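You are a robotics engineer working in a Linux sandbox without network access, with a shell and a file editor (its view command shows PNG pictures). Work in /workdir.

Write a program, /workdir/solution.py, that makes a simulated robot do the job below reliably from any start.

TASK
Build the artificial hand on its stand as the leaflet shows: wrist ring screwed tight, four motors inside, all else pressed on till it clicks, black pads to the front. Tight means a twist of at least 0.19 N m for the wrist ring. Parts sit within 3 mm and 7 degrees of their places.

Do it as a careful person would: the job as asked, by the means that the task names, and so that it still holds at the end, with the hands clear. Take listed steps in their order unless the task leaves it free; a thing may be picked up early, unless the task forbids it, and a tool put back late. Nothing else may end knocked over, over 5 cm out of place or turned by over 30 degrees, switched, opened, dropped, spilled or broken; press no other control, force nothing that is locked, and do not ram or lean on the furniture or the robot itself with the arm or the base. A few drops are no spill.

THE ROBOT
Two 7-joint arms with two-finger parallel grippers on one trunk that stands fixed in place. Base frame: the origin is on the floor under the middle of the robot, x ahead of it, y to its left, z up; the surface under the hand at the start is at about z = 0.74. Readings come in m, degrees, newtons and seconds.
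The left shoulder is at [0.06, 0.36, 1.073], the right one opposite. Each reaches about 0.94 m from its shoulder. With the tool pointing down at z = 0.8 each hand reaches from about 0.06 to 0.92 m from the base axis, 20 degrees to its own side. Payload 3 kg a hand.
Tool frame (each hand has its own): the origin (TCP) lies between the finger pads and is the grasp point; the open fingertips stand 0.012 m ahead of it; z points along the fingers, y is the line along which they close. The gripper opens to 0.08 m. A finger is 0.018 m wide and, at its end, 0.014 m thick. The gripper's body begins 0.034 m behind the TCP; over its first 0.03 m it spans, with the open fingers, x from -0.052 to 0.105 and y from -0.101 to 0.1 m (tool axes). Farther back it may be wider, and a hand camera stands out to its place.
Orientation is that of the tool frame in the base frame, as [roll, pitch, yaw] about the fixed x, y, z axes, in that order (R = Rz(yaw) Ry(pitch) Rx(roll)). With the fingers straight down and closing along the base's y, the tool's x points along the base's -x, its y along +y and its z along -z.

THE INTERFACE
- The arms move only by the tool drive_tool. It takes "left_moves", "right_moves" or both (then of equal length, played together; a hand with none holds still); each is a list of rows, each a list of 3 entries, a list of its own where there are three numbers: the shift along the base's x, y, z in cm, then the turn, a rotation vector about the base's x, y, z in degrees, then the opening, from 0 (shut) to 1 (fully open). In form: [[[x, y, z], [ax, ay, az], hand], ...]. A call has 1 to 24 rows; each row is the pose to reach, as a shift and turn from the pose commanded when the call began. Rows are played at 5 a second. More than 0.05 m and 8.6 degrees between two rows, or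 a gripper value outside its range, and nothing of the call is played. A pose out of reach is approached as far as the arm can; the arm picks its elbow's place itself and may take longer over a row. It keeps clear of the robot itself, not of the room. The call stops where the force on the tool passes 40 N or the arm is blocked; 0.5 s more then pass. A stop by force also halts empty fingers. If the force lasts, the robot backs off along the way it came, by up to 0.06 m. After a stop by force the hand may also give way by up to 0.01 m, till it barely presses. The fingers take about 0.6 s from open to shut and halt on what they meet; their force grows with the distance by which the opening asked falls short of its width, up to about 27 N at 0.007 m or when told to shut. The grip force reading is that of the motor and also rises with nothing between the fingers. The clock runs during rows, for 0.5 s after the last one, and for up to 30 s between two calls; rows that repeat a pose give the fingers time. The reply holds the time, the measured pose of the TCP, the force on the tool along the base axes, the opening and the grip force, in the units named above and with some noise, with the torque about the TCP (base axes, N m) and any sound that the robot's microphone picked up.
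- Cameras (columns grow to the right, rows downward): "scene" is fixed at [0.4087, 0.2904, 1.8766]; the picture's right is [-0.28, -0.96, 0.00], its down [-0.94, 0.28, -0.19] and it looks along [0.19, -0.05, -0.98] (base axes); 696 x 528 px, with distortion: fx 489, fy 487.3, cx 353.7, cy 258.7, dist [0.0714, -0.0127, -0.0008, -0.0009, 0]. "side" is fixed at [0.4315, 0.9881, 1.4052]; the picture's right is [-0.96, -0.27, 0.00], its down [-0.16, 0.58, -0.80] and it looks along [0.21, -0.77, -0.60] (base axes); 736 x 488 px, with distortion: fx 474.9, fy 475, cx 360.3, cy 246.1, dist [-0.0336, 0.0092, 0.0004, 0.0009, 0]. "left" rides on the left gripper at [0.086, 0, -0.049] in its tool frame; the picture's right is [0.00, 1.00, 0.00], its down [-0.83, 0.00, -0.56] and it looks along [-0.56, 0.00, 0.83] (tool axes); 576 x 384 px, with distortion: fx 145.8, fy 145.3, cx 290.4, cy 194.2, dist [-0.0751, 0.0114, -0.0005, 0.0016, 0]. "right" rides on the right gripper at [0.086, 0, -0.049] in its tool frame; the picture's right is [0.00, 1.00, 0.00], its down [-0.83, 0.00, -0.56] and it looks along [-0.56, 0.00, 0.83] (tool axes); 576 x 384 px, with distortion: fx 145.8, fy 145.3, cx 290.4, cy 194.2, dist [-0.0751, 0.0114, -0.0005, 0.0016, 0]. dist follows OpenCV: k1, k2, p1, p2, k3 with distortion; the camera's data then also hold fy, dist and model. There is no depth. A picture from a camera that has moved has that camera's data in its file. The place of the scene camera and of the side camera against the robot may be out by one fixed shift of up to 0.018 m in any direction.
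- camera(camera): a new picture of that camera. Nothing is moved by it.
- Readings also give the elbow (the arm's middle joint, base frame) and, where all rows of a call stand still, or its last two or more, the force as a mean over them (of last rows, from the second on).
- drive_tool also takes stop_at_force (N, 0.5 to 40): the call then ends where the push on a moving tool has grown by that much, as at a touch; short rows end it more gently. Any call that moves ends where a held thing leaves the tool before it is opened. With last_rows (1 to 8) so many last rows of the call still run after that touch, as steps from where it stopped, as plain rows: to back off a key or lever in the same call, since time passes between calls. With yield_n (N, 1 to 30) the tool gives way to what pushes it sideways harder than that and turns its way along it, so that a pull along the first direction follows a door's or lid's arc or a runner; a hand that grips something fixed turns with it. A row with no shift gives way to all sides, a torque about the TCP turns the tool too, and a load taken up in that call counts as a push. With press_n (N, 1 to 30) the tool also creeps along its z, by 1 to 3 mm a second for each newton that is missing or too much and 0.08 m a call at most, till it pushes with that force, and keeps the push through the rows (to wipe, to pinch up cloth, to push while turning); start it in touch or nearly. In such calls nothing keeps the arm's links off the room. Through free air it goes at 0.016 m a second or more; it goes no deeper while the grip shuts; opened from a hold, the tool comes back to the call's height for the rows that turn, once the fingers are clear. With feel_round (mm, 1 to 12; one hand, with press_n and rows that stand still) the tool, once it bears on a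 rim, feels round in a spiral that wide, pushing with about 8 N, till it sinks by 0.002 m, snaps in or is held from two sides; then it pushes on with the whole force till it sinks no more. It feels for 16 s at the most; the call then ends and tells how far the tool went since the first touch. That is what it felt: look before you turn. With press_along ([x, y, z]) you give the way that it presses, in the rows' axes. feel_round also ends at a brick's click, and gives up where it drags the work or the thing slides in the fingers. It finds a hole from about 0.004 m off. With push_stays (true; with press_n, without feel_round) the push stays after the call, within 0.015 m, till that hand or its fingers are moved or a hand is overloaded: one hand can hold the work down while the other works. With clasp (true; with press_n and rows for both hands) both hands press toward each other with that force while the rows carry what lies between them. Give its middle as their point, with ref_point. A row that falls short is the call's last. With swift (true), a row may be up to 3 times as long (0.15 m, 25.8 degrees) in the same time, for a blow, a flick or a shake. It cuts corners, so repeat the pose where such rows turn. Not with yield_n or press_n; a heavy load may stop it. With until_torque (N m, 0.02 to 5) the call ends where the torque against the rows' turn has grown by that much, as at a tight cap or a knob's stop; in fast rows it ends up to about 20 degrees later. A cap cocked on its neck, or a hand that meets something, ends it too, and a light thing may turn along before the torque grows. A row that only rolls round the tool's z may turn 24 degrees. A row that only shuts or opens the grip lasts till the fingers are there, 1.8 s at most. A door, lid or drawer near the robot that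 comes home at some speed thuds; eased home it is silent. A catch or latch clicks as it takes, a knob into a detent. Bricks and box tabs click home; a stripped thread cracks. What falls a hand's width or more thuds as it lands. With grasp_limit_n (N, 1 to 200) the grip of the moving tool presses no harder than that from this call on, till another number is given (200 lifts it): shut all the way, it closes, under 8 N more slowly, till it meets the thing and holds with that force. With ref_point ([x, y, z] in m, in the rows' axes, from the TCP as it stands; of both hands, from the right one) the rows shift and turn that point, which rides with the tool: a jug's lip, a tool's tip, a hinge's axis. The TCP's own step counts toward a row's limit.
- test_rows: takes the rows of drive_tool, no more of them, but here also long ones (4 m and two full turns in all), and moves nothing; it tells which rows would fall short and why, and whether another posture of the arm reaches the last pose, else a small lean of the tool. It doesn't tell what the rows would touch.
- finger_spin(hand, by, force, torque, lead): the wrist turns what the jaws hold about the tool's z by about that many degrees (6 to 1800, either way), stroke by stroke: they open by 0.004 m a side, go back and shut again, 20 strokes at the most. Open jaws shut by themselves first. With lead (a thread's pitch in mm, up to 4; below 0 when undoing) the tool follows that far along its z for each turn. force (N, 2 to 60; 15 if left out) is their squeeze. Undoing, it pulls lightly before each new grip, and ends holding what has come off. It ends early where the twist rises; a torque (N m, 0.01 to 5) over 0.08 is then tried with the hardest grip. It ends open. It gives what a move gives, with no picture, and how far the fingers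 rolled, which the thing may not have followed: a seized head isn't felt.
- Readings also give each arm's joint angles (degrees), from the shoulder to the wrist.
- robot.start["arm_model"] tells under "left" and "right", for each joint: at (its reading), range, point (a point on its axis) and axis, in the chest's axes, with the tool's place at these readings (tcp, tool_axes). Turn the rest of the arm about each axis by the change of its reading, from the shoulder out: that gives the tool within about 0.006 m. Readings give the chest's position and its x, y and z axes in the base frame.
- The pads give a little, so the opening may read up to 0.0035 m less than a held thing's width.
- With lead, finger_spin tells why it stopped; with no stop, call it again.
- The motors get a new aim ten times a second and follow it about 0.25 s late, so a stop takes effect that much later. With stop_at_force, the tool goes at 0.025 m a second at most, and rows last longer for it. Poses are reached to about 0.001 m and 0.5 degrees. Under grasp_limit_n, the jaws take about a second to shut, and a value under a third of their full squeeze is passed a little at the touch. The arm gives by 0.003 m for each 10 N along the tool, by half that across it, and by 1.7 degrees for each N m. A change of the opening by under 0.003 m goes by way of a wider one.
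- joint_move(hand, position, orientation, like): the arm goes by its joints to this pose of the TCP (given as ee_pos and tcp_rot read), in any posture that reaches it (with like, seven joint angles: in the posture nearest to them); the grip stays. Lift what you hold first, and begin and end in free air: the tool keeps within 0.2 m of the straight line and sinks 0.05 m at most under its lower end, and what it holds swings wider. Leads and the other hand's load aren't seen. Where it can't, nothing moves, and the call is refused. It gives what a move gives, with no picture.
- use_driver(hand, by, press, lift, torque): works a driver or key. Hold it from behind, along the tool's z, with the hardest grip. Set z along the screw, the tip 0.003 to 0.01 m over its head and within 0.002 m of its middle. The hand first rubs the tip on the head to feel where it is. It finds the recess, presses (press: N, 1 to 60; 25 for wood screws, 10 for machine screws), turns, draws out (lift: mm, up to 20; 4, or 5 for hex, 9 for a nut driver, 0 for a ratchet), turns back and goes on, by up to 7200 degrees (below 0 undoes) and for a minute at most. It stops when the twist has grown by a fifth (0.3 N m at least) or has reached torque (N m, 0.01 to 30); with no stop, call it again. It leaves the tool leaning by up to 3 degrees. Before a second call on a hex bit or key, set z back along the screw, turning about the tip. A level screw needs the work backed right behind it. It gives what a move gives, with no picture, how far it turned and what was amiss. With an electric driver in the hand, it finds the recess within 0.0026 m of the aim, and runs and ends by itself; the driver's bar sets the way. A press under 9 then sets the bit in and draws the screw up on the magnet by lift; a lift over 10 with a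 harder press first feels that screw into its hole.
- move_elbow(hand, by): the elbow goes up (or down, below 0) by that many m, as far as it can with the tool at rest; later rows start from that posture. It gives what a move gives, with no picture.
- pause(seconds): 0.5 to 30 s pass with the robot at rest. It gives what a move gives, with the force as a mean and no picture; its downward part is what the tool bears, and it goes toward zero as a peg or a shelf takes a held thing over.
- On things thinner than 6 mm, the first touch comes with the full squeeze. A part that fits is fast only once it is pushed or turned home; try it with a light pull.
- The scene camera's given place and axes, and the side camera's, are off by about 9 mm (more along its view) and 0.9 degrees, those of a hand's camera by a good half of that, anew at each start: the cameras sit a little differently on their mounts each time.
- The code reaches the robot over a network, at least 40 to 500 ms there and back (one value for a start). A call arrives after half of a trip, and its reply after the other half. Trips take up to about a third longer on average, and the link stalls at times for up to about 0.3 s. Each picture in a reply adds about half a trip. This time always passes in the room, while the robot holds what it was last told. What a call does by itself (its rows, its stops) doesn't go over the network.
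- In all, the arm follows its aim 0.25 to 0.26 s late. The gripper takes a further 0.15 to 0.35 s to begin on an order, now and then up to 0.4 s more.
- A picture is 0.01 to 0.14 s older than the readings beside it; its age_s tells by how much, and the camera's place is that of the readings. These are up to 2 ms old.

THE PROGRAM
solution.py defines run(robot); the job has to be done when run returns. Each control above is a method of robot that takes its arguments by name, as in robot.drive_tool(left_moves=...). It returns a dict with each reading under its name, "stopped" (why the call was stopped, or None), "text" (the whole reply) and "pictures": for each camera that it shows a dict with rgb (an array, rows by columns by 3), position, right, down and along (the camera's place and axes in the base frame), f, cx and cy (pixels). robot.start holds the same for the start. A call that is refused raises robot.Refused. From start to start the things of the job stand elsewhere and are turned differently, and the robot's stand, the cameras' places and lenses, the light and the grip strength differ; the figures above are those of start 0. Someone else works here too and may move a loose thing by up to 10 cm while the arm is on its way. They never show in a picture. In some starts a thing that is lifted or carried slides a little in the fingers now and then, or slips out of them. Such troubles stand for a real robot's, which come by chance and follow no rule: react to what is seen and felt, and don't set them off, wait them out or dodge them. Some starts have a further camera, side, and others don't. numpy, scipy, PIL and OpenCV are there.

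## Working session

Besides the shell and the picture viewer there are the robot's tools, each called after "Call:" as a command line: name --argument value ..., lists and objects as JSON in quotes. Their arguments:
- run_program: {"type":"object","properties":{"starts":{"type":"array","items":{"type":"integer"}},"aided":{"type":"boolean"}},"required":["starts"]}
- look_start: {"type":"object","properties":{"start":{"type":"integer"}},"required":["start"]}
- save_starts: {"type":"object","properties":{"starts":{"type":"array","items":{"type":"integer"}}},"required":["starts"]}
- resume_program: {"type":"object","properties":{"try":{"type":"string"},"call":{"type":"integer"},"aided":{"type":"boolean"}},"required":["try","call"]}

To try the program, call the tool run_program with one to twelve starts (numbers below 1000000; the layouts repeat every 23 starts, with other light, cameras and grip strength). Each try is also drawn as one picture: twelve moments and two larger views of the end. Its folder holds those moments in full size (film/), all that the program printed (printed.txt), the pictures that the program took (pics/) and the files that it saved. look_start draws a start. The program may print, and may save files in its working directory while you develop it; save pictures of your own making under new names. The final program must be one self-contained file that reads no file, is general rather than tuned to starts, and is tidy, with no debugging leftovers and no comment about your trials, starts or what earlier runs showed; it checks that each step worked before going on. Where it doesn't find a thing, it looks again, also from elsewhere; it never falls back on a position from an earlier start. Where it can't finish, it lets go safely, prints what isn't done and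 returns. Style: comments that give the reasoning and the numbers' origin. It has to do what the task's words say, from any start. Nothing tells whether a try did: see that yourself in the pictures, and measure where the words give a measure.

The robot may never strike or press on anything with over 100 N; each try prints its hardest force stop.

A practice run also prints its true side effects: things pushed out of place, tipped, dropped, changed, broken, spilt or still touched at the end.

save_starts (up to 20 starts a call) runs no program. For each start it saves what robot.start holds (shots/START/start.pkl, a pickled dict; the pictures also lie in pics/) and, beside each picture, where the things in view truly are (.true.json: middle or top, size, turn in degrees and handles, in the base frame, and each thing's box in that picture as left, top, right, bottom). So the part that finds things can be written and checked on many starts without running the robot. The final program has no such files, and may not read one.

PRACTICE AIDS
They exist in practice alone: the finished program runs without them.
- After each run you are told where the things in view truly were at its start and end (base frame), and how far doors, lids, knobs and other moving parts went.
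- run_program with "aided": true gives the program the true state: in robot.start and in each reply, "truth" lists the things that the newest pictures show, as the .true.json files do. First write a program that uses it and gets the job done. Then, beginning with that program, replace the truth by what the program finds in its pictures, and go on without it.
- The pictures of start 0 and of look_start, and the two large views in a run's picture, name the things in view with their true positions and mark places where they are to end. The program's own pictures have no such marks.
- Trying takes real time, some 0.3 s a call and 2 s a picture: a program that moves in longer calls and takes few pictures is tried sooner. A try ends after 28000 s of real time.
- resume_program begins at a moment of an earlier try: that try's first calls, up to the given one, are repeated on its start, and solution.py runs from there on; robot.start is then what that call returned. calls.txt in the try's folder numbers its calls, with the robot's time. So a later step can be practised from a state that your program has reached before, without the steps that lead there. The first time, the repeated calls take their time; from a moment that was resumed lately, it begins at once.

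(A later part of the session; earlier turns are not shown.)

View /workdir/v/a.png

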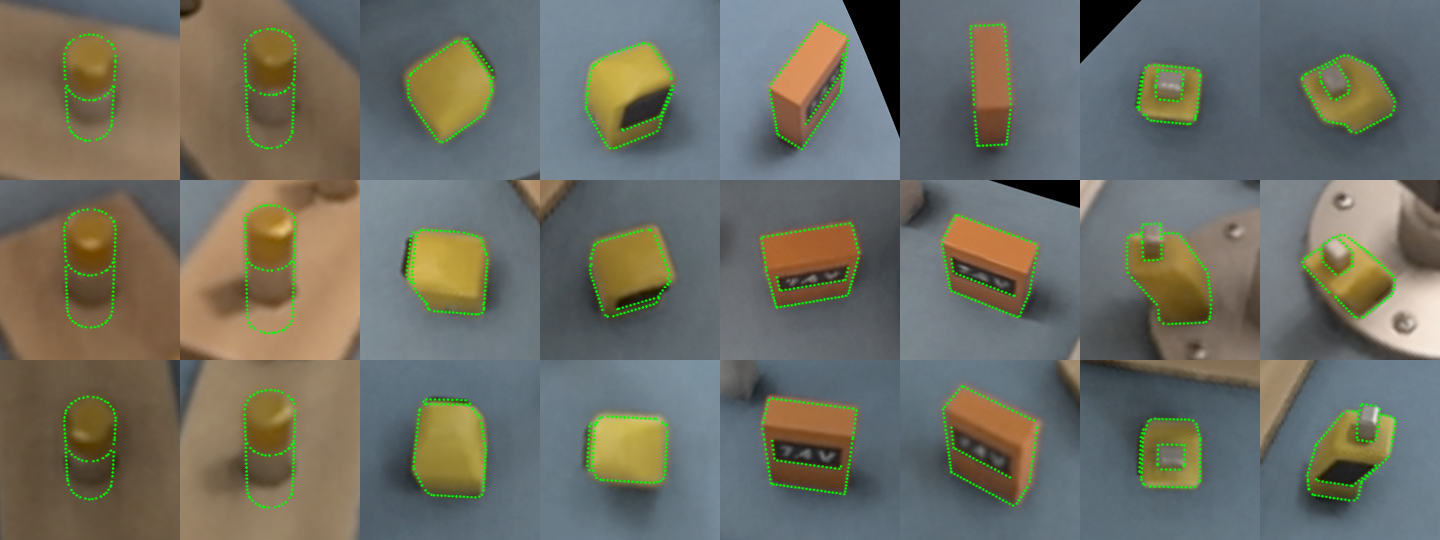

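```bash
cd /workdir; ls; wc -l src/* dev/*.py; ls runs | tail -30; cat src/00_head* src/10_geometry* src/20_arm*
```

```text
dev
pics
runs
shots
solution.py
src
start0
v
    15 src/00_head.py
   107 src/10_geometry.py
   137 src/20_arm.py
   167 src/30_shapes.py
   257 src/40_views.py
    69 src/45_kinds.py
   263 src/50_finding.py
   101 src/55_scene.py
     7 dev/build.py
    54 dev/cal.py
    47 dev/data.py
    33 dev/det.py
    75 dev/ex.py
    20 dev/fitall.py
   132 dev/geo.py
    84 dev/lib.py
     8 dev/load.py
    29 dev/models.py
    16 dev/rec.py
    27 dev/sheet.py
  1130 dev/sol.py
    21 dev/survey.py
    15 dev/t.py
     6 dev/t2.py
  2820 total
003_start0
004_start0
005_start0
005_start3
006_start0
006_start3
007_start0
008_start0
009_start0
010_start0
011_start0
012_start23
013_start23
014_start23
015_start23
016_start0
017_start1
017_start2
018_start0
018_start10
018_start11
018_start12
018_start3
018_start4
018_start5
018_start6
018_start7
018_start8
018_start9
"""Builds the artificial hand on its stand, in the order of the leaflet.

Lengths are in metres and angles in degrees, but shapes are written in millimetres.
"""
import itertools

import cv2
import numpy as np
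from scipy import ndimage
from scipy.optimize import least_squares
from scipy.spatial import ConvexHull
from scipy.spatial.transform import Rotation

TABLE = 0.74  # height of the table top, from the robot's description
MM = 1e-3
# ------------------------------------------------------------------------------------------
# Frames. A pose is a 4 x 4 matrix; most helpers also take stacks of them.
# ------------------------------------------------------------------------------------------

def rotation(vector):
    """Rotation matrices of rotation vectors given in radians."""
    vector = np.array(vector, float)
    return Rotation.from_rotvec(vector.reshape(-1, 3)).as_matrix().reshape(vector.shape + (3,))


def rotation_vector(matrix):
    matrix = np.array(matrix, float)
    return Rotation.from_matrix(matrix.reshape(-1, 3, 3)).as_rotvec().reshape(matrix.shape[:-1])


def frame(turn=np.eye(3), place=(0, 0, 0)):
    turn, place = np.asarray(turn, float), np.asarray(place, float)
    pose = np.zeros(np.broadcast_shapes(turn.shape[:-2], place.shape[:-1]) + (4, 4))
    pose[..., :3, :3], pose[..., :3, 3], pose[..., 3, 3] = turn, place, 1
    return pose


def about(axis, degrees):
    """Pose that turns about the axis 'x', 'y' or 'z'."""
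    return frame(rotation(np.radians(degrees)[..., None] * np.eye(3)['xyz'.index(axis)]))


def shift(x, y, z):
    return frame(place=(x, y, z))


def offset(x, y, z):
    """Pose that shifts by millimetres."""
    return shift(x * MM, y * MM, z * MM)


def nudge(step):
    """Pose of a small step: a shift and a rotation vector."""
    return frame(rotation(step[3:]), step[:3])


def inverse(pose):
    return np.linalg.inv(pose)


def carry(pose, points):
    """Points given in a frame, seen from outside it."""
    return points @ np.swapaxes(pose[..., :3, :3], -1, -2) + pose[..., None, :3, 3]


def unit(vectors):
    return vectors / np.maximum(np.linalg.norm(vectors, axis=-1, keepdims=True), 1e-12)


def square_up(matrix):
    """The rotation nearest to a matrix of rounded axes."""
    u, _, vt = np.linalg.svd(matrix)
    return u @ vt


def wrap(degrees):
    return (degrees + 180) % 360 - 180


def angle_between(a, b):
    return np.degrees(np.linalg.norm(rotation_vector(np.swapaxes(a, -1, -2)[..., :3, :3] @ b[..., :3, :3]), axis=-1))


def distance(a, b):
    return np.linalg.norm(a[..., :3, 3] - b[..., :3, 3], axis=-1)


def raised(pose, height):
    return shift(0, 0, height) @ pose


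DOWN = about('y', 180)  # fingers straight down, closing along the base's y


def tool_pose(place, heading, tilt=0):
    """Tool pointing down; its camera looks towards `heading`, and `tilt` leans the fingers that way."""
    return shift(*place) @ about('z', heading) @ about('y', -tilt) @ DOWN


def lean_and_heading(pose):
    """Splits a tool's orientation into its lean from straight down (a rotation vector) and its heading."""
    z = pose[..., :3, 2]
    axis = np.stack([z[..., 1], -z[..., 0], 0 * z[..., 0]], -1)
    lean = unit(axis) * np.arccos(np.clip(-z[..., 2:], -1, 1))
    upright = rotation(-lean) @ pose[..., :3, :3]
    return lean, np.degrees(np.arctan2(-upright[..., 1, 0], -upright[..., 0, 0]))


def blend(a, b, turn=None, step=0.04, count=1):
    """Tool poses from a (left out) to b, near enough to each other to be rows of a move.

    The heading changes by `turn`, which may be the long way round; else by the least amount.
    """
    (lean_a, heading_a), (lean_b, heading_b) = lean_and_heading(a), lean_and_heading(b)
    if turn is None:
        turn = wrap(heading_b - heading_a)
    angle = np.hypot(turn, np.degrees(np.linalg.norm(lean_b - lean_a)))
    count = max(count, int(np.ceil(max(distance(a, b) / step, angle / 7.5))))  # rows may turn 8.6 degrees
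    t = np.arange(1, count + 1)[:, None] / count
    poses = frame(rotation(lean_a + t * (lean_b - lean_a))) @ about('z', heading_a + t[:, 0] * turn) @ DOWN
    poses[:, :3, 3] = a[:3, 3] + t * (b - a)[:3, 3]
    return poses
# ------------------------------------------------------------------------------------------
# The arms
# ------------------------------------------------------------------------------------------

WIDEST = 0.08  # opening of the gripper


class Trouble(Exception):
    """A step didn't go as meant. The job looks again and tries once more."""


class Link:
    """Passes calls to the robot and keeps the newest readings."""

    def __init__(self, robot):
        self.robot = robot
        self.readings = robot.start

    def call(self, name, **arguments):
        try:
            reply = getattr(self.robot, name)(**arguments)
        except self.robot.Refused as refusal:
            raise Trouble(f'{name} was refused: {refusal}')
        if 'left_ee_pos' in reply:
            self.readings = reply
        return reply


class Arm:
    """One arm: its readings, its kinematics and its moves."""

    def __init__(self, link, side):
        self.link, self.side = link, side
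        start = link.robot.start
        model = start['arm_model'][side]
        chest = frame(square_up(np.array(start['chest axes']).T), start['chest position'])
        self.zero = np.radians(model['at'])
        self.limits = np.radians(model['range'])
        self.points = carry(chest, np.array(model['point']))
        self.axes = unit(np.array(model['axis']) @ chest[:3, :3].T)
        self.tool = chest @ frame(square_up(np.array(model['tool_axes']).T), model['tcp'])
        self.shoulder = self.points[0]
        self.opening = WIDEST  # what the fingers were last told

    def read(self, name):
        return self.link.readings[f'{self.side}_{name}']

    @property
    def pose(self):
        return frame(Rotation.from_euler('xyz', self.read('tcp_rot'), degrees=True).as_matrix(), self.read('ee_pos'))

    @property
    def joints(self):
        return np.radians(self.read('joint angles'))

    @property
    def width(self):
        return self.read('width')

    def chain(self, joints):
        """For each row of joint angles: the tool's pose, and a point and the axis of every joint."""
        pose, points, axes = frame(place=np.zeros((len(joints), 3))), [], []
        for i in range(7):
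            points.append(carry(pose, self.points[i:i + 1])[:, 0])
            axes.append(pose[:, :3, :3] @ self.axes[i])
            turn = rotation((joints[:, i] - self.zero[i])[:, None] * self.axes[i])
            pose = pose @ frame(turn, self.points[i] - turn @ self.points[i])
        return pose @ self.tool, np.stack(points, 1), np.stack(axes, 1)

    def stretch(self, goals):
        """Distance from the shoulder to the wrist, which is 0.719 m with the elbow at its stop.

        By the arm model the wrist lies 0.207 m behind the TCP and 0.088 m off the tool's axis.
        """
        span = goals[..., :3, 3] - 0.207 * goals[..., :3, 2] - self.shoulder
        along = (span * goals[..., :3, 2]).sum(-1)
        return np.hypot(along, np.sqrt(np.maximum((span ** 2).sum(-1) - along ** 2, 0)) - 0.088)

    def solve(self, goals):
        """Joint angles for tool poses, with the elbow up, and which of the poses they reach."""
        def bearing(poses):
            span = poses[..., :3, 3] - 0.2 * poses[..., :3, 2] - self.shoulder
            return np.arctan2(span[..., 1], span[..., 0])

        def twist(poses):
            return np.radians(lean_and_heading(poses)[1]) - bearing(poses)

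        joints = np.tile(self.zero, (len(goals), 1))
        joints[:, 0] += np.sign(self.axes[0, 2]) * (bearing(goals) - bearing(self.tool))
        joints[:, [2, 4]] = 0
        roll = self.zero[6] + np.sign(self.axes[6, 2]) * (twist(goals) - twist(self.tool))
        middle = self.limits[6].mean()
        joints[:, 6] = middle + np.radians(wrap(np.degrees(roll - middle)))
        free = np.array([1, 1, 0, 1, 1, 1, 1])  # the third joint would swing the elbow aside
        margin = np.radians([5, 3, 5, 5, 10, 10, 12])  # the arm's own choice of posture differs a little
        for _ in range(25):
            pose, points, axes = self.chain(joints)
            turn = rotation_vector(goals[:, :3, :3] @ np.swapaxes(pose[:, :3, :3], 1, 2))
            error = np.concatenate([(goals - pose)[:, :3, 3], 0.3 * turn], 1)
            rates = np.concatenate([np.cross(axes, pose[:, None, :3, 3] - points), 0.3 * axes], 2) * free[:, None]
            step = (rates @ np.linalg.solve(np.swapaxes(rates, 1, 2) @ rates + 1e-4 * np.eye(6), error[..., None]))[..., 0]
            step /= np.maximum(1, np.abs(step).max(1, keepdims=True) / 0.35)
            joints = np.clip(joints + step, self.limits[:, 0] + margin, self.limits[:, 1] - margin)
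        return joints, np.linalg.norm(error, axis=1) < 1 * MM

    def turn_to(self, goal):
        """The change of heading that leads to a pose without winding the last joint past its stop."""
        turn = wrap(lean_and_heading(goal)[1] - lean_and_heading(self.pose)[1])
        roll = np.sign(self.axes[6, 2]) * np.degrees(self.solve(goal[None])[0][0, 6] - self.joints[6])
        return turn + 360 * round((roll - turn) / 360)

    def rows(self, poses):
        """Rows counted from the measured pose, which takes out the arm's steady error of about 1 mm."""
        now = self.pose
        turns = np.degrees(rotation_vector(poses[:, :3, :3] @ now[:3, :3].T))
        return [[(100 * (pose - now)[:3, 3]).tolist(), turn.tolist(), self.opening / WIDEST]
                for pose, turn in zip(poses, turns)]

    def play(self, poses, settle=0, **options):
        """Goes through the poses and rests `settle` rows at the last. Returns the last reply."""
        poses = np.concatenate([poses] + [poses[-1:]] * settle)
        for part in np.array_split(poses, -(-len(poses) // 22)):  # 22 rows turn less than 180 degrees
            reply = self.link.call('drive_tool', **{f'{self.side}_moves': self.rows(part)}, **options)
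            if reply['stopped'] or any('out of reach' in key for key in reply):
                break
        return reply

    def go(self, goal, step=0.04, settle=0, **options):
        return self.play(blend(self.pose, goal, step=step), settle, **options)

    def stay(self, count=1, **options):
        rows = [[[0, 0, 0], [0, 0, 0], self.opening / WIDEST]] * count
        return self.link.call('drive_tool', **{f'{self.side}_moves': rows}, **options)

    def set_fingers(self, opening):
        self.opening = min(opening, WIDEST)
        return self.stay()
```

```bash
cd /workdir; cat src/30_shapes* src/45_kinds*
```

```text
# ------------------------------------------------------------------------------------------
# Shapes. A thing is a set of convex pieces, each of one material.
# ------------------------------------------------------------------------------------------

def rect(z, half_x, half_y, radius=0, x=0, y=0):
    """Corners of a level rectangle, rounded by `radius`."""
    arc = np.radians([0, 45, 90]) if radius else [0]
    return [(x + a * (half_x - radius + radius * np.cos(t)), y + b * (half_y - radius + radius * np.sin(t)), z)
            for a in (-1, 1) for b in (-1, 1) for t in arc]


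def block(z0, z1, half_x, half_y, radius=0, x=0, y=0):
    return rect(z0, half_x, half_y, radius, x, y) + rect(z1, half_x, half_y, radius, x, y)


def circle(z, radius, x=0, sides=20):
    radius *= 1 + (np.pi / sides) ** 2 / 3  # so that the polygon is as wide as the circle on average
    return [(x + radius * np.cos(t), radius * np.sin(t), z) for t in np.arange(sides) * 2 * np.pi / sides]


def rod(z0, z1, radius, x=0, sides=20):
    return circle(z0, radius, x, sides) + circle(z1, radius, x, sides)


def peg(z0, z1, x=0, y=0, half_x=3.3, half_y=4.4):
    return 'steel', block(z0, z1 - 0.8, half_x, half_y, 0, x, y) + rect(z1, half_x - 0.8, half_y - 0.8, 0, x, y)


class Shape:
    """Convex pieces, given as (material, corners in mm)."""

    def __init__(self, pieces):
        self.materials = np.array([material for material, _ in pieces] + ['none'])
        self.pieces = [np.array(corners, float) * MM for _, corners in pieces]
        self.hulls = [ConvexHull(corners) for corners in self.pieces]
        self.first_plane, planes, edges, edge_planes, edge_piece = [], [], [], [], []
        for k, hull in enumerate(self.hulls):
            rounded = np.round(hull.equations * [1e3, 1e3, 1e3, 1e5])
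            _, kept, face = np.unique(rounded, axis=0, return_index=True, return_inverse=True)
            face = face.ravel() + len(planes)
            for f, (triangle, neighbours) in enumerate(zip(hull.simplices, hull.neighbors)):
                for corner, other in enumerate(neighbours):
                    if other > f and face[f] != face[other]:
                        edges.append(hull.points[np.delete(triangle, corner)])
                        edge_planes.append((face[f], face[other]))
                        edge_piece.append(k)
            self.first_plane.append(len(planes))
            planes.extend(hull.equations[kept])
        self.planes, self.edges = np.array(planes), np.array(edges)
        self.edge_planes, self.edge_piece = np.array(edge_planes), np.array(edge_piece)
        self.corners = np.vstack(self.pieces)
        self.middle = (self.corners.min(0) + self.corners.max(0)) / 2
        self.radius = np.linalg.norm(self.corners - self.middle, axis=1).max()

    def cast(self, origin, rays):
        """The piece that each ray meets first (-1: none), and after how many of its lengths."""
        rate = (rays @ self.planes[:, :3].T).astype(np.float32)
        rate[rate == 0] = 1e-12
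        t = -(self.planes[:, :3] @ origin + self.planes[:, 3]).astype(np.float32) / rate
        enter = np.maximum.reduceat(np.where(rate < 0, t, -np.inf), self.first_plane, 1)
        leave = np.minimum.reduceat(np.where(rate > 0, t, np.inf), self.first_plane, 1)
        enter = np.where((enter < leave) & (enter > 0), enter, np.inf)
        t = enter.min(1)
        return np.where(np.isfinite(t), enter.argmin(1), -1), t

    def depth_inside(self, points):
        """How deep each point lies in the shape; below 0 outside."""
        return -np.maximum.reduceat(points @ self.planes[:, :3].T + self.planes[:, 3], self.first_plane, 1).min(1)

    def outline(self, eye, step):
        """Points, `step` apart, where one material ends as seen from `eye`.

        Also gives the outward direction at each, and the materials inside and outside.
        """
        facing = self.planes[:, :3] @ eye + self.planes[:, 3] > 0
        edge = np.flatnonzero(facing[self.edge_planes[:, 0]] != facing[self.edge_planes[:, 1]])
        a, b = self.edges[edge, 0], self.edges[edge, 1]
        across = np.cross(b - a, a - eye)
        length = np.linalg.norm(across, axis=1) / np.linalg.norm(a - eye, axis=1)
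        ends = np.cumsum(length)
        at = np.arange(step / 2, ends[-1], step)
        i = np.searchsorted(ends, at)
        points = b[i] - ((ends[i] - at) / length[i])[:, None] * (b - a)[i]
        outward, edge = unit(across[i]), edge[i]
        outward *= np.sign((outward * self.planes[self.edge_planes[edge], :3].sum(1)).sum(1))[:, None]
        inner, _ = self.cast(eye, points - 0.3 * MM * outward - eye)
        outer, t = self.cast(eye, points + 0.4 * MM * outward - eye)
        seen = (inner == self.edge_piece[edge]) & (self.materials[inner] != self.materials[outer])
        seen &= t > 1 - 4 * MM / np.linalg.norm(points - eye, axis=1)
        return points[seen], outward[seen], self.materials[inner[seen]], self.materials[outer[seen]]

    def skin(self, spacing):
        """Points spread evenly over the outside, one for each `spacing` squared: places, normals, materials."""
        triangles = np.vstack([hull.points[hull.simplices] for hull in self.hulls])
        normals = np.vstack([hull.equations[:, :3] for hull in self.hulls])
        materials = np.repeat(self.materials[:-1], [len(hull.simplices) for hull in self.hulls])
        sides = triangles[:, 1:] - triangles[:, :1]
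        ends = np.cumsum(np.linalg.norm(np.cross(sides[:, 0], sides[:, 1]), axis=1) / 2)
        i = np.searchsorted(ends, np.arange(spacing ** 2 / 2, ends[-1], spacing ** 2))
        weights = np.arange(len(i))[:, None] * [0.7548777, 0.5698403] % 1  # a sequence that fills a square evenly
        weights = np.where(weights.sum(1, keepdims=True) > 1, 1 - weights, weights)
        points = triangles[i, 0] + (weights[..., None] * sides[i]).sum(1)
        outside = self.depth_inside(points + 0.02 * MM * normals[i]) < 0
        return points[outside], normals[i][outside], materials[i][outside]


# The sizes were measured by fitting these outlines to close pictures of each part. A part's own
# frame has its origin under the foot, z up and the black pad towards -y; the thumb is on the +x side.
PITCH = 21  # between the fingers, and between the motors
ROW = (np.arange(4) - 1.5) * PITCH
KNUCKLES = (19.8, 23.8, 26.8, 23.8)  # tops of the bar's four blocks

STAND = Shape([
    ('steel', rod(0, 11, 59.5, sides=40) + circle(12, 58.5, sides=40)),
    ('steel', rod(12, 36, 19)), ('steel', rod(36, 51, 14.2)), peg(51, 74, half_x=9, half_y=6),
    ('black', block(11, 12.3, 21.5, 5.5, y=-44.2))])  # the label FRONT
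RING = Shape([('blue', rod(0, 20, 22, sides=24)), ('any', rod(-0.05, 20.05, 15, sides=24))])
PALM = Shape([
    ('white', rect(0, 24.6, 13.9, 4) + rect(33.7, 42.8, 16, 4) + rect(69, 43.6, 15.4, 4)
     + rect(72.4, 43.4, 14.6, 4) + rect(74.8, 41, 12.2, 2)),
    ('black', rect(17.4, 18, 3, y=-15.2) + rect(37.4, 32, 3, y=-15.2) + rect(65.3, 33.7, 3, y=-15.2)),
    ('dark', block(33, 55, 19.7, 11.15, y=24.15)), ('black', block(54, 55.05, 16.9, 7, y=25.5)),  # battery pocket
    ('white', block(25.3, 31, 19.55, 12, 3, 49.55, -3.1) + rect(32.5, 18, 10.5, 2, 49.55, -3.1)
     + rect(5, 2, 10, 0, 29, -3.1)), peg(32.5, 42.4, 58.4, -3.1)]  # the thumb's ledge
    + [('black', rod(73.8, 74.85, 6.2, x, 12)) for x in ROW])
MOTOR = Shape([('mirror', rod(0, 22.5, 6, sides=16)), ('gold', rod(22.5, 33, 6, sides=16) + circle(34, 5, sides=16))])
BAR = Shape([
    ('dark', rect(0, 41.8, 12.8, 1.5) + block(2.1, 16.5, 43.9, 14.9, 3) + rect(18.6, 41.8, 12.8, 1.5)),
    ('black', block(3.1, 15, 38.8, 2.35, y=-15.25))]
    + [('dark', block(17.6, top, 9.2, 10, x=x)) for x, top in zip(ROW, KNUCKLES)]
    + [peg(top, top + 9.9, x) for x, top in zip(ROW, KNUCKLES)])
BATTERY = Shape([('orange', block(0, 45, 16, 6.2)), ('black', block(22, 37, 13, 6.4))])
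THUMB_LINK = Shape([
    ('yellow', rect(0, 8.8, 8.8, 1.5) + block(1.5, 11, 10.3, 10.3, 2.5)),
    ('yellow', rect(11, 10.3, 10.3, 2.5) + rect(32, 10.2, 10.3, 2.5, 11) + rect(33.5, 8.7, 8.8, 1.5, 11)),
    peg(33.5, 43.8, 12), ('black', rect(13.9, 7.1, 1.5, 0, 1.3, -9.9) + rect(27.6, 7.1, 1.5, 0, 9.4, -9.9))])
THUMB_TIP = Shape([
    ('yellow', block(0, 9, 10, 10, 2)),
    ('yellow', rect(9, 10, 10, 2) + rect(24, 10, 10, 2, y=-2) + rect(32, 8, 8, 2, y=-4) + rect(36, 5, 5, 2, y=-5)),
    ('black', rect(12, 7, 1.5, y=-10) + rect(32, 7, 1.5, y=-12))])
LINK = Shape([
    ('white', rect(0, 7.5, 7.5, 1.5) + block(1.5, 37, 9, 9, 2.5) + rect(40, 7.5, 7.5, 1.5)),
    peg(40, 50), ('black', block(14, 34, 6, 1.8, y=-8.8))])
TIP = Shape([
    ('white', block(0, 10.7, 8.9, 8.7, 2)),
    ('white', rect(10.7, 8.9, 8.7, 2) + rect(28.3, 8.8, 8.9, 2, y=-2.2) + rect(40, 7.4, 7, 2, y=-6)
     + rect(44, 4.4, 3.9, 2, y=-7.9)),
    ('black', rect(14.6, 5.9, 1.5, y=-8.9) + rect(40.2, 5.9, 1.5, y=-12.9))])


def finger_pieces(opening):
    """Both fingers in the tool frame: they reach 12 mm past the TCP and widen towards the gripper's body."""
    pieces = []
    for side in (-1, 1):
        inner = opening / MM / 2
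        pieces += [('robot', block(-9, 12, 9, 7, y=side * (inner + 7))),
                   ('robot', rect(-9, 9.5, 7, y=side * (inner + 9)) + block(-34, -20, 10.5, 8, y=side * (inner + 20)))]
    return pieces


# The rest of the hand in the tool frame, measured with the other hand's camera.
HAND_PIECES = [
    ('robot', rect(-34, 19, 101, 10) + rect(-95, 31, 101, 15) + rect(-105, 31, 80, 15)),  # body
    ('robot', block(-82, -45, 11, 16, x=-41)),  # plug
    ('robot', rod(-175, -105, 46, sides=16)), ('robot', block(-160, -115, 25, 30, 10, y=-62))]  # wrist
CAMERA_PIECES = [('robot', rect(-48, 3, 14, x=94) + rect(-68, 18, 14, x=93) + rect(-84, 3, 14, x=90)),
                 ('robot', block(-100, -84, 3, 10, x=32) + block(-80, -64, 3, 10, x=80))]
# ------------------------------------------------------------------------------------------
# The kinds of parts
# ------------------------------------------------------------------------------------------

def resting_poses(shape):
    """The ways in which a shape can rest on a level plane with its middle over the origin, upright first."""
    centre = shape.skin(3 * MM)[0].mean(0)
    faces = ConvexHull(shape.corners).equations
    heights = -(faces[:, :3] @ centre + faces[:, 3])
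    downs = [np.array([0, 0, -1.])]
    for face, height in sorted(zip(faces, heights), key=lambda pair: pair[1]):
        # Steady is a face on which a tilt of 9 degrees to any side lifts the centre.
        tilts = rotation(np.radians(9) * unit(np.cross(face[:3], np.array(list(itertools.product((-1.1, 0, 1), repeat=3))))))
        steady = ((shape.corners - centre) @ (tilts @ face[:3]).T).max(0).min() > height - 1e-5
        if steady and max(face[:3] @ down for down in downs) < np.cos(np.radians(25)):
            downs.append(face[:3])
    poses = []
    for down in downs:
        axis = np.cross(down, [0, 0, -1]) + [1e-9, 0, 0]
        pose = frame(rotation(unit(axis) * np.arccos(np.clip(-down[2], -1, 1)))) @ shift(*-shape.middle)
        poses.append(raised(pose, -carry(pose, shape.corners)[:, 2].min()))
    return np.array(poses)


class Kind:
    """`twins` are the turns that leave a part looking, and fitting, the same."""

    def __init__(self, name, shape, count=1, twins=np.eye(4)[None], rests=None):
        self.name, self.shape, self.count, self.twins = name, shape, count, twins
        self.rests = resting_poses(shape) if rests is None else rests
        self.spacing = np.clip(shape.radius / 7, 2.5 * MM, 7 * MM)
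        self.skin = shape.skin(self.spacing)
        self.colour = shape.materials[1 if shape.materials[0] == 'mirror' else 0]


def round_rests(shape):
    """A round part stands, lies or stands on its head."""
    poses = about('x', np.array([0, 90, 180])) @ shift(*-shape.middle)
    return np.array([raised(pose, -carry(pose, shape.corners)[:, 2].min()) for pose in poses])


ANY_TURN = about('z', np.arange(0, 360, 15))
KINDS = {kind.name: kind for kind in (
    Kind('stand', STAND, rests=np.eye(4)[None]),
    Kind('palm', PALM),
    Kind('knuckle bar', BAR),
    Kind('wrist ring', RING, twins=ANY_TURN, rests=round_rests(RING)[:2]),
    Kind('battery', BATTERY, twins=about('z', np.array([0, 180]))),
    Kind('thumb link', THUMB_LINK),
    Kind('thumb tip', THUMB_TIP),
    Kind('motor', MOTOR, 4, twins=ANY_TURN, rests=round_rests(MOTOR)),
    Kind('finger link', LINK, 4),
    Kind('fingertip', TIP, 4))}


class Thing:
    """A part, or the stand. `views` are the pictures that show it where it is now."""

    def __init__(self, kind, pose, views=()):
        self.kind, self.shape, self.pose, self.views = kind, kind.shape, pose, list(views)
        self.built = False

    @property
    def middle(self):
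        return carry(self.pose, self.shape.middle[None])[0]

    @property
    def foot(self):
        return carry(self.pose, self.shape.corners)[:, 2].min()
```

```bash
cd /workdir; cat src/40_views*
```

```text
# ------------------------------------------------------------------------------------------
# Pictures of the hand cameras, and the fit of a shape's outline to their edges
# ------------------------------------------------------------------------------------------

class Camera:
    """The camera on one hand. `error` is how it truly sits on its mount, found from its own pictures."""

    def __init__(self, arm):
        self.arm = arm
        picture = arm.link.robot.start['pictures'][arm.side]
        self.size = np.array(picture['rgb'].shape[1::-1])
        self.matrix = np.array([[picture['f'], 0, picture['cx']], [0, picture['fy'], picture['cy']], [0, 0, 1]])
        self.distortion = np.array(picture['dist'], float)
        self.error = np.eye(4)
        self.mounts = []
        self.table_colour = None
        self.hand_depths = {}
        columns, rows = np.meshgrid(*map(np.arange, self.size))
        self.rays = self.directions(np.stack([columns, rows], -1)).astype(np.float32)

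    def directions(self, pixels):
        flat = cv2.undistortPointsIter(pixels.reshape(-1, 1, 2).astype(float), self.matrix, self.distortion,
                                       None, None, (cv2.TERM_CRITERIA_COUNT, 20, 0))[:, 0]
        return unit(np.c_[flat, np.ones(len(flat))]).reshape(pixels.shape[:-1] + (3,))

    def project(self, points):
        """Pixels of points in the camera's frame. Points behind it land far outside the picture."""
        depth = np.maximum(points[..., 2], 1 * MM)
        x, y = points[..., 0] / depth, points[..., 1] / depth
        k1, k2, p1, p2, k3 = self.distortion.tolist()
        (fx, _, cx), (_, fy, cy), _ = self.matrix.tolist()
        r2 = np.minimum(x * x + y * y, 25)
        scale = 1 + r2 * (k1 + r2 * (k2 + r2 * k3))
        return np.stack([fx * (x * scale + 2 * p1 * x * y + p2 * (r2 + 2 * x * x)) + cx,
                         fy * (y * scale + 2 * p2 * x * y + p1 * (r2 + 2 * y * y)) + cy], -1)

    @property
    def mount(self):
        """The camera's stated pose in the tool frame, averaged over the rounded readings."""
        mean = np.mean(self.mounts, 0)
        return frame(square_up(mean[:3, :3]), mean[:3, 3])

    def hand_depth(self, width):
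        """For each pixel, the distance to the hand itself; endless where the view is free."""
        key = round(width / MM)
        if key not in self.hand_depths:
            hand, pose = Shape(finger_pieces(key * MM) + HAND_PIECES[:1]), self.mount @ self.error
            rays = self.rays[::2, ::2] @ pose[:3, :3].T
            depth = hand.cast(pose[:3, 3], rays.reshape(-1, 3))[1].reshape(rays.shape[:2])
            depth = ndimage.minimum_filter(depth, 5)  # a margin for the blur and the model's roughness
            self.hand_depths[key] = cv2.resize(depth, tuple(self.size), interpolation=cv2.INTER_NEAREST)
        return self.hand_depths[key]

    def shoot(self):
        picture = self.arm.link.call('camera', camera=self.arm.side)['pictures'][self.arm.side]
        view = View(self, picture)
        self.mounts.append(inverse(self.arm.pose) @ view.stated)
        return view


class View:
    def __init__(self, camera, picture):
        self.camera, self.rgb, self.width = camera, picture['rgb'], camera.arm.width
        axes = np.array([picture['right'], picture['down'], picture['along']]).T
        self.stated = frame(square_up(axes), picture['position'])

    @property
    def pose(self):
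        return self.stated @ self.camera.error

    @property
    def tool(self):
        return self.stated @ inverse(self.camera.mount)

    def locate(self, points, depth=None):
        """Where points of the base frame show: flat pixel index, distance, and whether they are in sight."""
        pose = self.pose.astype(np.float32)
        local = (points.astype(np.float32) - pose[:3, 3]) @ pose[:3, :3]
        pixels = np.rint(self.camera.project(local)).astype(int)
        column, row = pixels[..., 0], pixels[..., 1]
        width, height = self.camera.size
        inside = (column > 2) & (row > 2) & (column < width - 3) & (row < height - 3)
        index = np.where(inside, row * width + column, 0)
        span = np.sqrt((local * local).sum(-1))
        if depth is None:
            depth = self.camera.hand_depth(self.width)
        return index, span, inside & (span < depth.ravel()[index] + 3 * MM)


def edge_offsets(view, pixels, normals, reach, inner, outer):
    """Looks across each outline point for the nearest strong edge: its offset in pixels and a weight."""
    steps = np.arange(-reach - 1, reach + 1.01, 0.5)
    profile = 0
    for aside in (-0.6, 0.6):
        at = (pixels + aside * normals[:, ::-1] * [1, -1])[:, None] + steps[:, None] * normals[:, None]
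        profile = profile + cv2.remap(view.rgb, *at.astype(np.float32).transpose(2, 0, 1), cv2.INTER_CUBIC) / 2
    change, steps = profile[:, 2:] - profile[:, :-2], steps[1:-1]
    light = change.mean(-1)
    hue = np.linalg.norm(change - light[..., None], axis=-1)
    # Next to a black piece only an edge that is dark on that side counts.
    light = np.where((inner == 'black')[:, None], np.maximum(light, 0), light)
    light = np.where((outer == 'black')[:, None], np.minimum(light, 0), light)
    strength = np.hypot(light, 2 * hue)
    peak = (strength[:, 1:-1] >= strength[:, :-2]) & (strength[:, 1:-1] > strength[:, 2:])
    merit = peak * np.sqrt(strength[:, 1:-1]) * np.exp(-0.5 * (steps[1:-1] / (0.7 * reach)) ** 2)
    k, i = merit.argmax(1) + 1, np.arange(len(pixels))
    before, top, after = strength[i, k - 1], strength[i, k], strength[i, k + 1]
    offsets = steps[k] + np.clip(0.25 * (before - after) / np.minimum(before - 2 * top + after, -1e-6), -0.5, 0.5)
    return offsets, peak.any(1) * top ** 2 / (top ** 2 + 10 ** 2)  # the grain is a few grey levels


def measure_outline(shape, pose, view, reach, others=()):
    """Compares the outline of a shape with a picture. `others` are things that may hide it.

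    Gives the outline points (base frame), how fast their offsets change as they move, the
    offsets in pixels and their weights.
    """
    camera, eye = view.camera, view.pose[:3, 3]
    own_eye = carry(inverse(pose), eye[None])[0]
    step = 2 * np.linalg.norm(own_eye - shape.middle) / camera.matrix[0, 0]
    points, outward, inner, outer = shape.outline(own_eye, max(step, shape.radius / 25))
    points, outward = carry(pose, points), outward @ pose[:3, :3].T
    seen = view.locate(points)[2]
    sight = unit(carry(pose, shape.middle[None])[0] - eye)
    for other in others:
        if np.linalg.norm(np.cross(other.middle - eye, sight)) < shape.radius + other.shape.radius:
            back = inverse(other.pose)
            origin = carry(back, eye[None])[0]
            seen &= other.shape.cast(origin, carry(back, points) - origin)[1] > 0.99
    if not seen.any():
        return np.zeros((0, 3)), np.zeros((0, 3)), np.zeros(0), np.zeros(0)
    points, outward = points[seen], outward[seen]
    probes = camera.project(carry(inverse(view.pose), points[:, None] + 1e-5 * np.eye(4, 3)))
    pixels, rates = probes[:, 3], (probes[:, :3] - probes[:, 3:]) / 1e-5
    along = (np.cross(outward, points - eye)[..., None] * rates).sum(1)
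    normals = unit(along[:, ::-1] * [1, -1])
    rates = (rates * normals[:, None]).sum(2)
    sign = np.sign((rates * outward).sum(1))[:, None]
    return (points, sign * rates) + edge_offsets(view, pixels, sign * normals, reach, inner[seen], outer[seen])


def trust(offsets, weights, reach):
    """Weights that let stray edges count little and no single picture count too much."""
    weights = weights / (1 + (offsets / (reach / 3)) ** 2)
    return weights * min(1, 60 / max(weights.sum(), 1e-9))


def moved_about(pose, centre, step):
    """A pose after a small step, given in the base's axes and turning about `centre`."""
    return shift(*centre) @ nudge(step) @ shift(*-centre) @ pose


def fit_outline(shape, pose, views, others=(), spread=(10, 10, 10, 10, 10, 20), reaches=(4, 3, 2, 2, 1.5), axes=np.eye(3)):
    """Moves a shape until its outline lies on the edges of the pictures.

    `spread` tells how far it may be off along and about `axes`, in mm and degrees. Returns the
    pose, and the share of the outline that has an edge within a pixel.
    """
    basis = np.kron(np.eye(2), axes) * np.r_[np.array(spread[:3]) * MM, np.radians(spread[3:])]
    gone, support = np.zeros(6), 0
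    for reach in reaches:
        centre = carry(pose, shape.middle[None])[0]
        normal, right, near = np.eye(6), -gone, []
        for view in views:
            points, rates, offsets, weights = measure_outline(shape, pose, view, reach, others)
            rows = np.c_[rates, np.cross(points - centre, rates)] @ basis
            near.extend((np.abs(offsets) < 1) * weights)
            weights = trust(offsets, weights, reach)
            normal, right = normal + rows.T @ (weights[:, None] * rows), right + rows.T @ (weights * offsets)
        step = np.linalg.solve(normal, right)
        pose, gone, support = moved_about(pose, centre, basis @ step), gone + step, np.sum(near) / (len(near) + 5)
    return pose, support


def match_features(views):
    """Pairs of rays that meet the same feature in two pictures: (i, j, rays in i, rays in j)."""
    sift, features = cv2.SIFT_create(contrastThreshold=0.02, enable_precise_upscale=True), []
    for view in views:
        free = ndimage.binary_erosion(np.isinf(view.camera.hand_depth(view.width)), iterations=10)
        marks, codes = sift.detectAndCompute(cv2.cvtColor(view.rgb, cv2.COLOR_RGB2GRAY), free.astype(np.uint8))
        small = [k for k, mark in enumerate(marks) if mark.size < 8]  # large blobs shift with the perspective
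        features.append((view.camera.directions(np.array([marks[k].pt for k in small])), codes[small])
                        if len(small) > 5 else None)
    pairs = []
    for i, j in itertools.combinations(range(len(views)), 2):
        if features[i] and features[j] and 0.02 < distance(views[i].pose, views[j].pose) < 0.45:
            both = cv2.BFMatcher().knnMatch(features[i][1], features[j][1], k=2)
            clear = np.array([(a.queryIdx, a.trainIdx) for a, b in both if a.distance < 0.7 * b.distance])
            if len(clear) >= 4:
                pairs.append((i, j, features[i][0][clear[:, 0]], features[j][0][clear[:, 1]]))
    return pairs


def ray_pairs(views, pairs):
    """Matched rays in the base frame: origins and directions of the first and of the second ones."""
    poses = np.array([view.pose for view in views])
    first, second = (poses[np.concatenate([[pair[k]] * len(pair[2]) for pair in pairs])] for k in (0, 1))
    a, b = (np.vstack([pair[k] for pair in pairs])[..., None] for k in (2, 3))
    return first[:, :3, 3], (first[:, :3, :3] @ a)[..., 0], second[:, :3, 3], (second[:, :3, :3] @ b)[..., 0]


def ray_gaps(o1, d1, o2, d2):
    """The angle by which two rays miss each other."""
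    n1, n2 = np.cross(o1 - o2, d1), np.cross(o1 - o2, d2)
    return (n1 * d2).sum(1) / np.sqrt((n1 ** 2).sum(1) + (n2 ** 2).sum(1))


MOUNT_SPREAD = np.r_[[5 * MM] * 3, np.radians([0.5] * 3)]  # of a hand camera, from the robot's description


def calibrate_on_features(cameras, views):
    """Finds how the cameras sit on their mounts, so that matched rays meet. Returns where they meet."""
    pairs = match_features(views)

    def misses(steps):
        for camera, step in zip(cameras, steps.reshape(-1, 6)):
            camera.error = nudge(step * MOUNT_SPREAD)
        return np.r_[cameras[0].matrix[0, 0] * ray_gaps(*ray_pairs(views, pairs)), 0.1 * steps]

    steps = np.zeros(6 * len(cameras))
    for tolerance in (2, 0.6, 0.25):  # pixels
        steps = least_squares(misses, steps, loss='cauchy', f_scale=tolerance, max_nfev=25).x
    good = np.abs(misses(steps)[:-len(steps)]) < 0.6
    for camera in cameras:
        camera.hand_depths.clear()
    o1, d1, o2, d2 = ray_pairs(views, pairs)
    across = np.cross(d1, d2)
    sine = np.linalg.norm(across, axis=1)
    span = (np.cross(o2 - o1, d2) * across).sum(1) / np.maximum(sine, 1e-6) ** 2
    return (o1 + span[:, None] * d1)[good & (sine > 0.15) & (span > 0.03)]


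def calibrate_on_things(cameras, things):
    """Refines the cameras' mounts together with the poses of things, from the outlines in their pictures."""
    size = 6 * len(cameras)
    # What stands on the table keeps its height, which fixes the cameras' height too.
    spreads = [[0.01, 0.01, 0.01 if thing.foot > TABLE + 3 * MM else 1e-5, 1e-5, 1e-5, 0.3] for thing in things]
    for thing in things:
        thing.pose = raised(thing.pose, (TABLE - thing.foot) * (thing.foot <= TABLE + 3 * MM))
    for reach in (2.5, 2, 1.5, 1.5):
        prior = np.r_[np.tile(MOUNT_SPREAD, len(cameras)), np.ravel(spreads)]
        normal, right = np.diag(prior ** -2), np.zeros(len(prior))
        for k, thing in enumerate(things):
            for view in thing.views:
                others = [other for other in things if other is not thing]
                points, rates, offsets, weights = measure_outline(thing.shape, thing.pose, view, reach, others)
                axes, eye = view.pose[:3, :3], view.pose[:3, 3]
                rows = np.c_[-rates @ axes, -np.cross(points - eye, rates) @ axes, rates, np.cross(points - thing.middle, rates)]
                index = np.r_[6 * cameras.index(view.camera) + np.arange(6), size + 6 * k + np.arange(6)]
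                weights = trust(offsets, weights, reach)
                normal[np.ix_(index, index)] += rows.T @ (weights[:, None] * rows)
                right[index] += rows.T @ (weights * offsets)
        steps = np.linalg.solve(normal, right).reshape(-1, 6)
        for camera, step in zip(cameras, steps):
            camera.error = camera.error @ nudge(step)
        for thing, step in zip(things, steps[len(cameras):]):
            thing.pose = moved_about(thing.pose, thing.middle, step)
```

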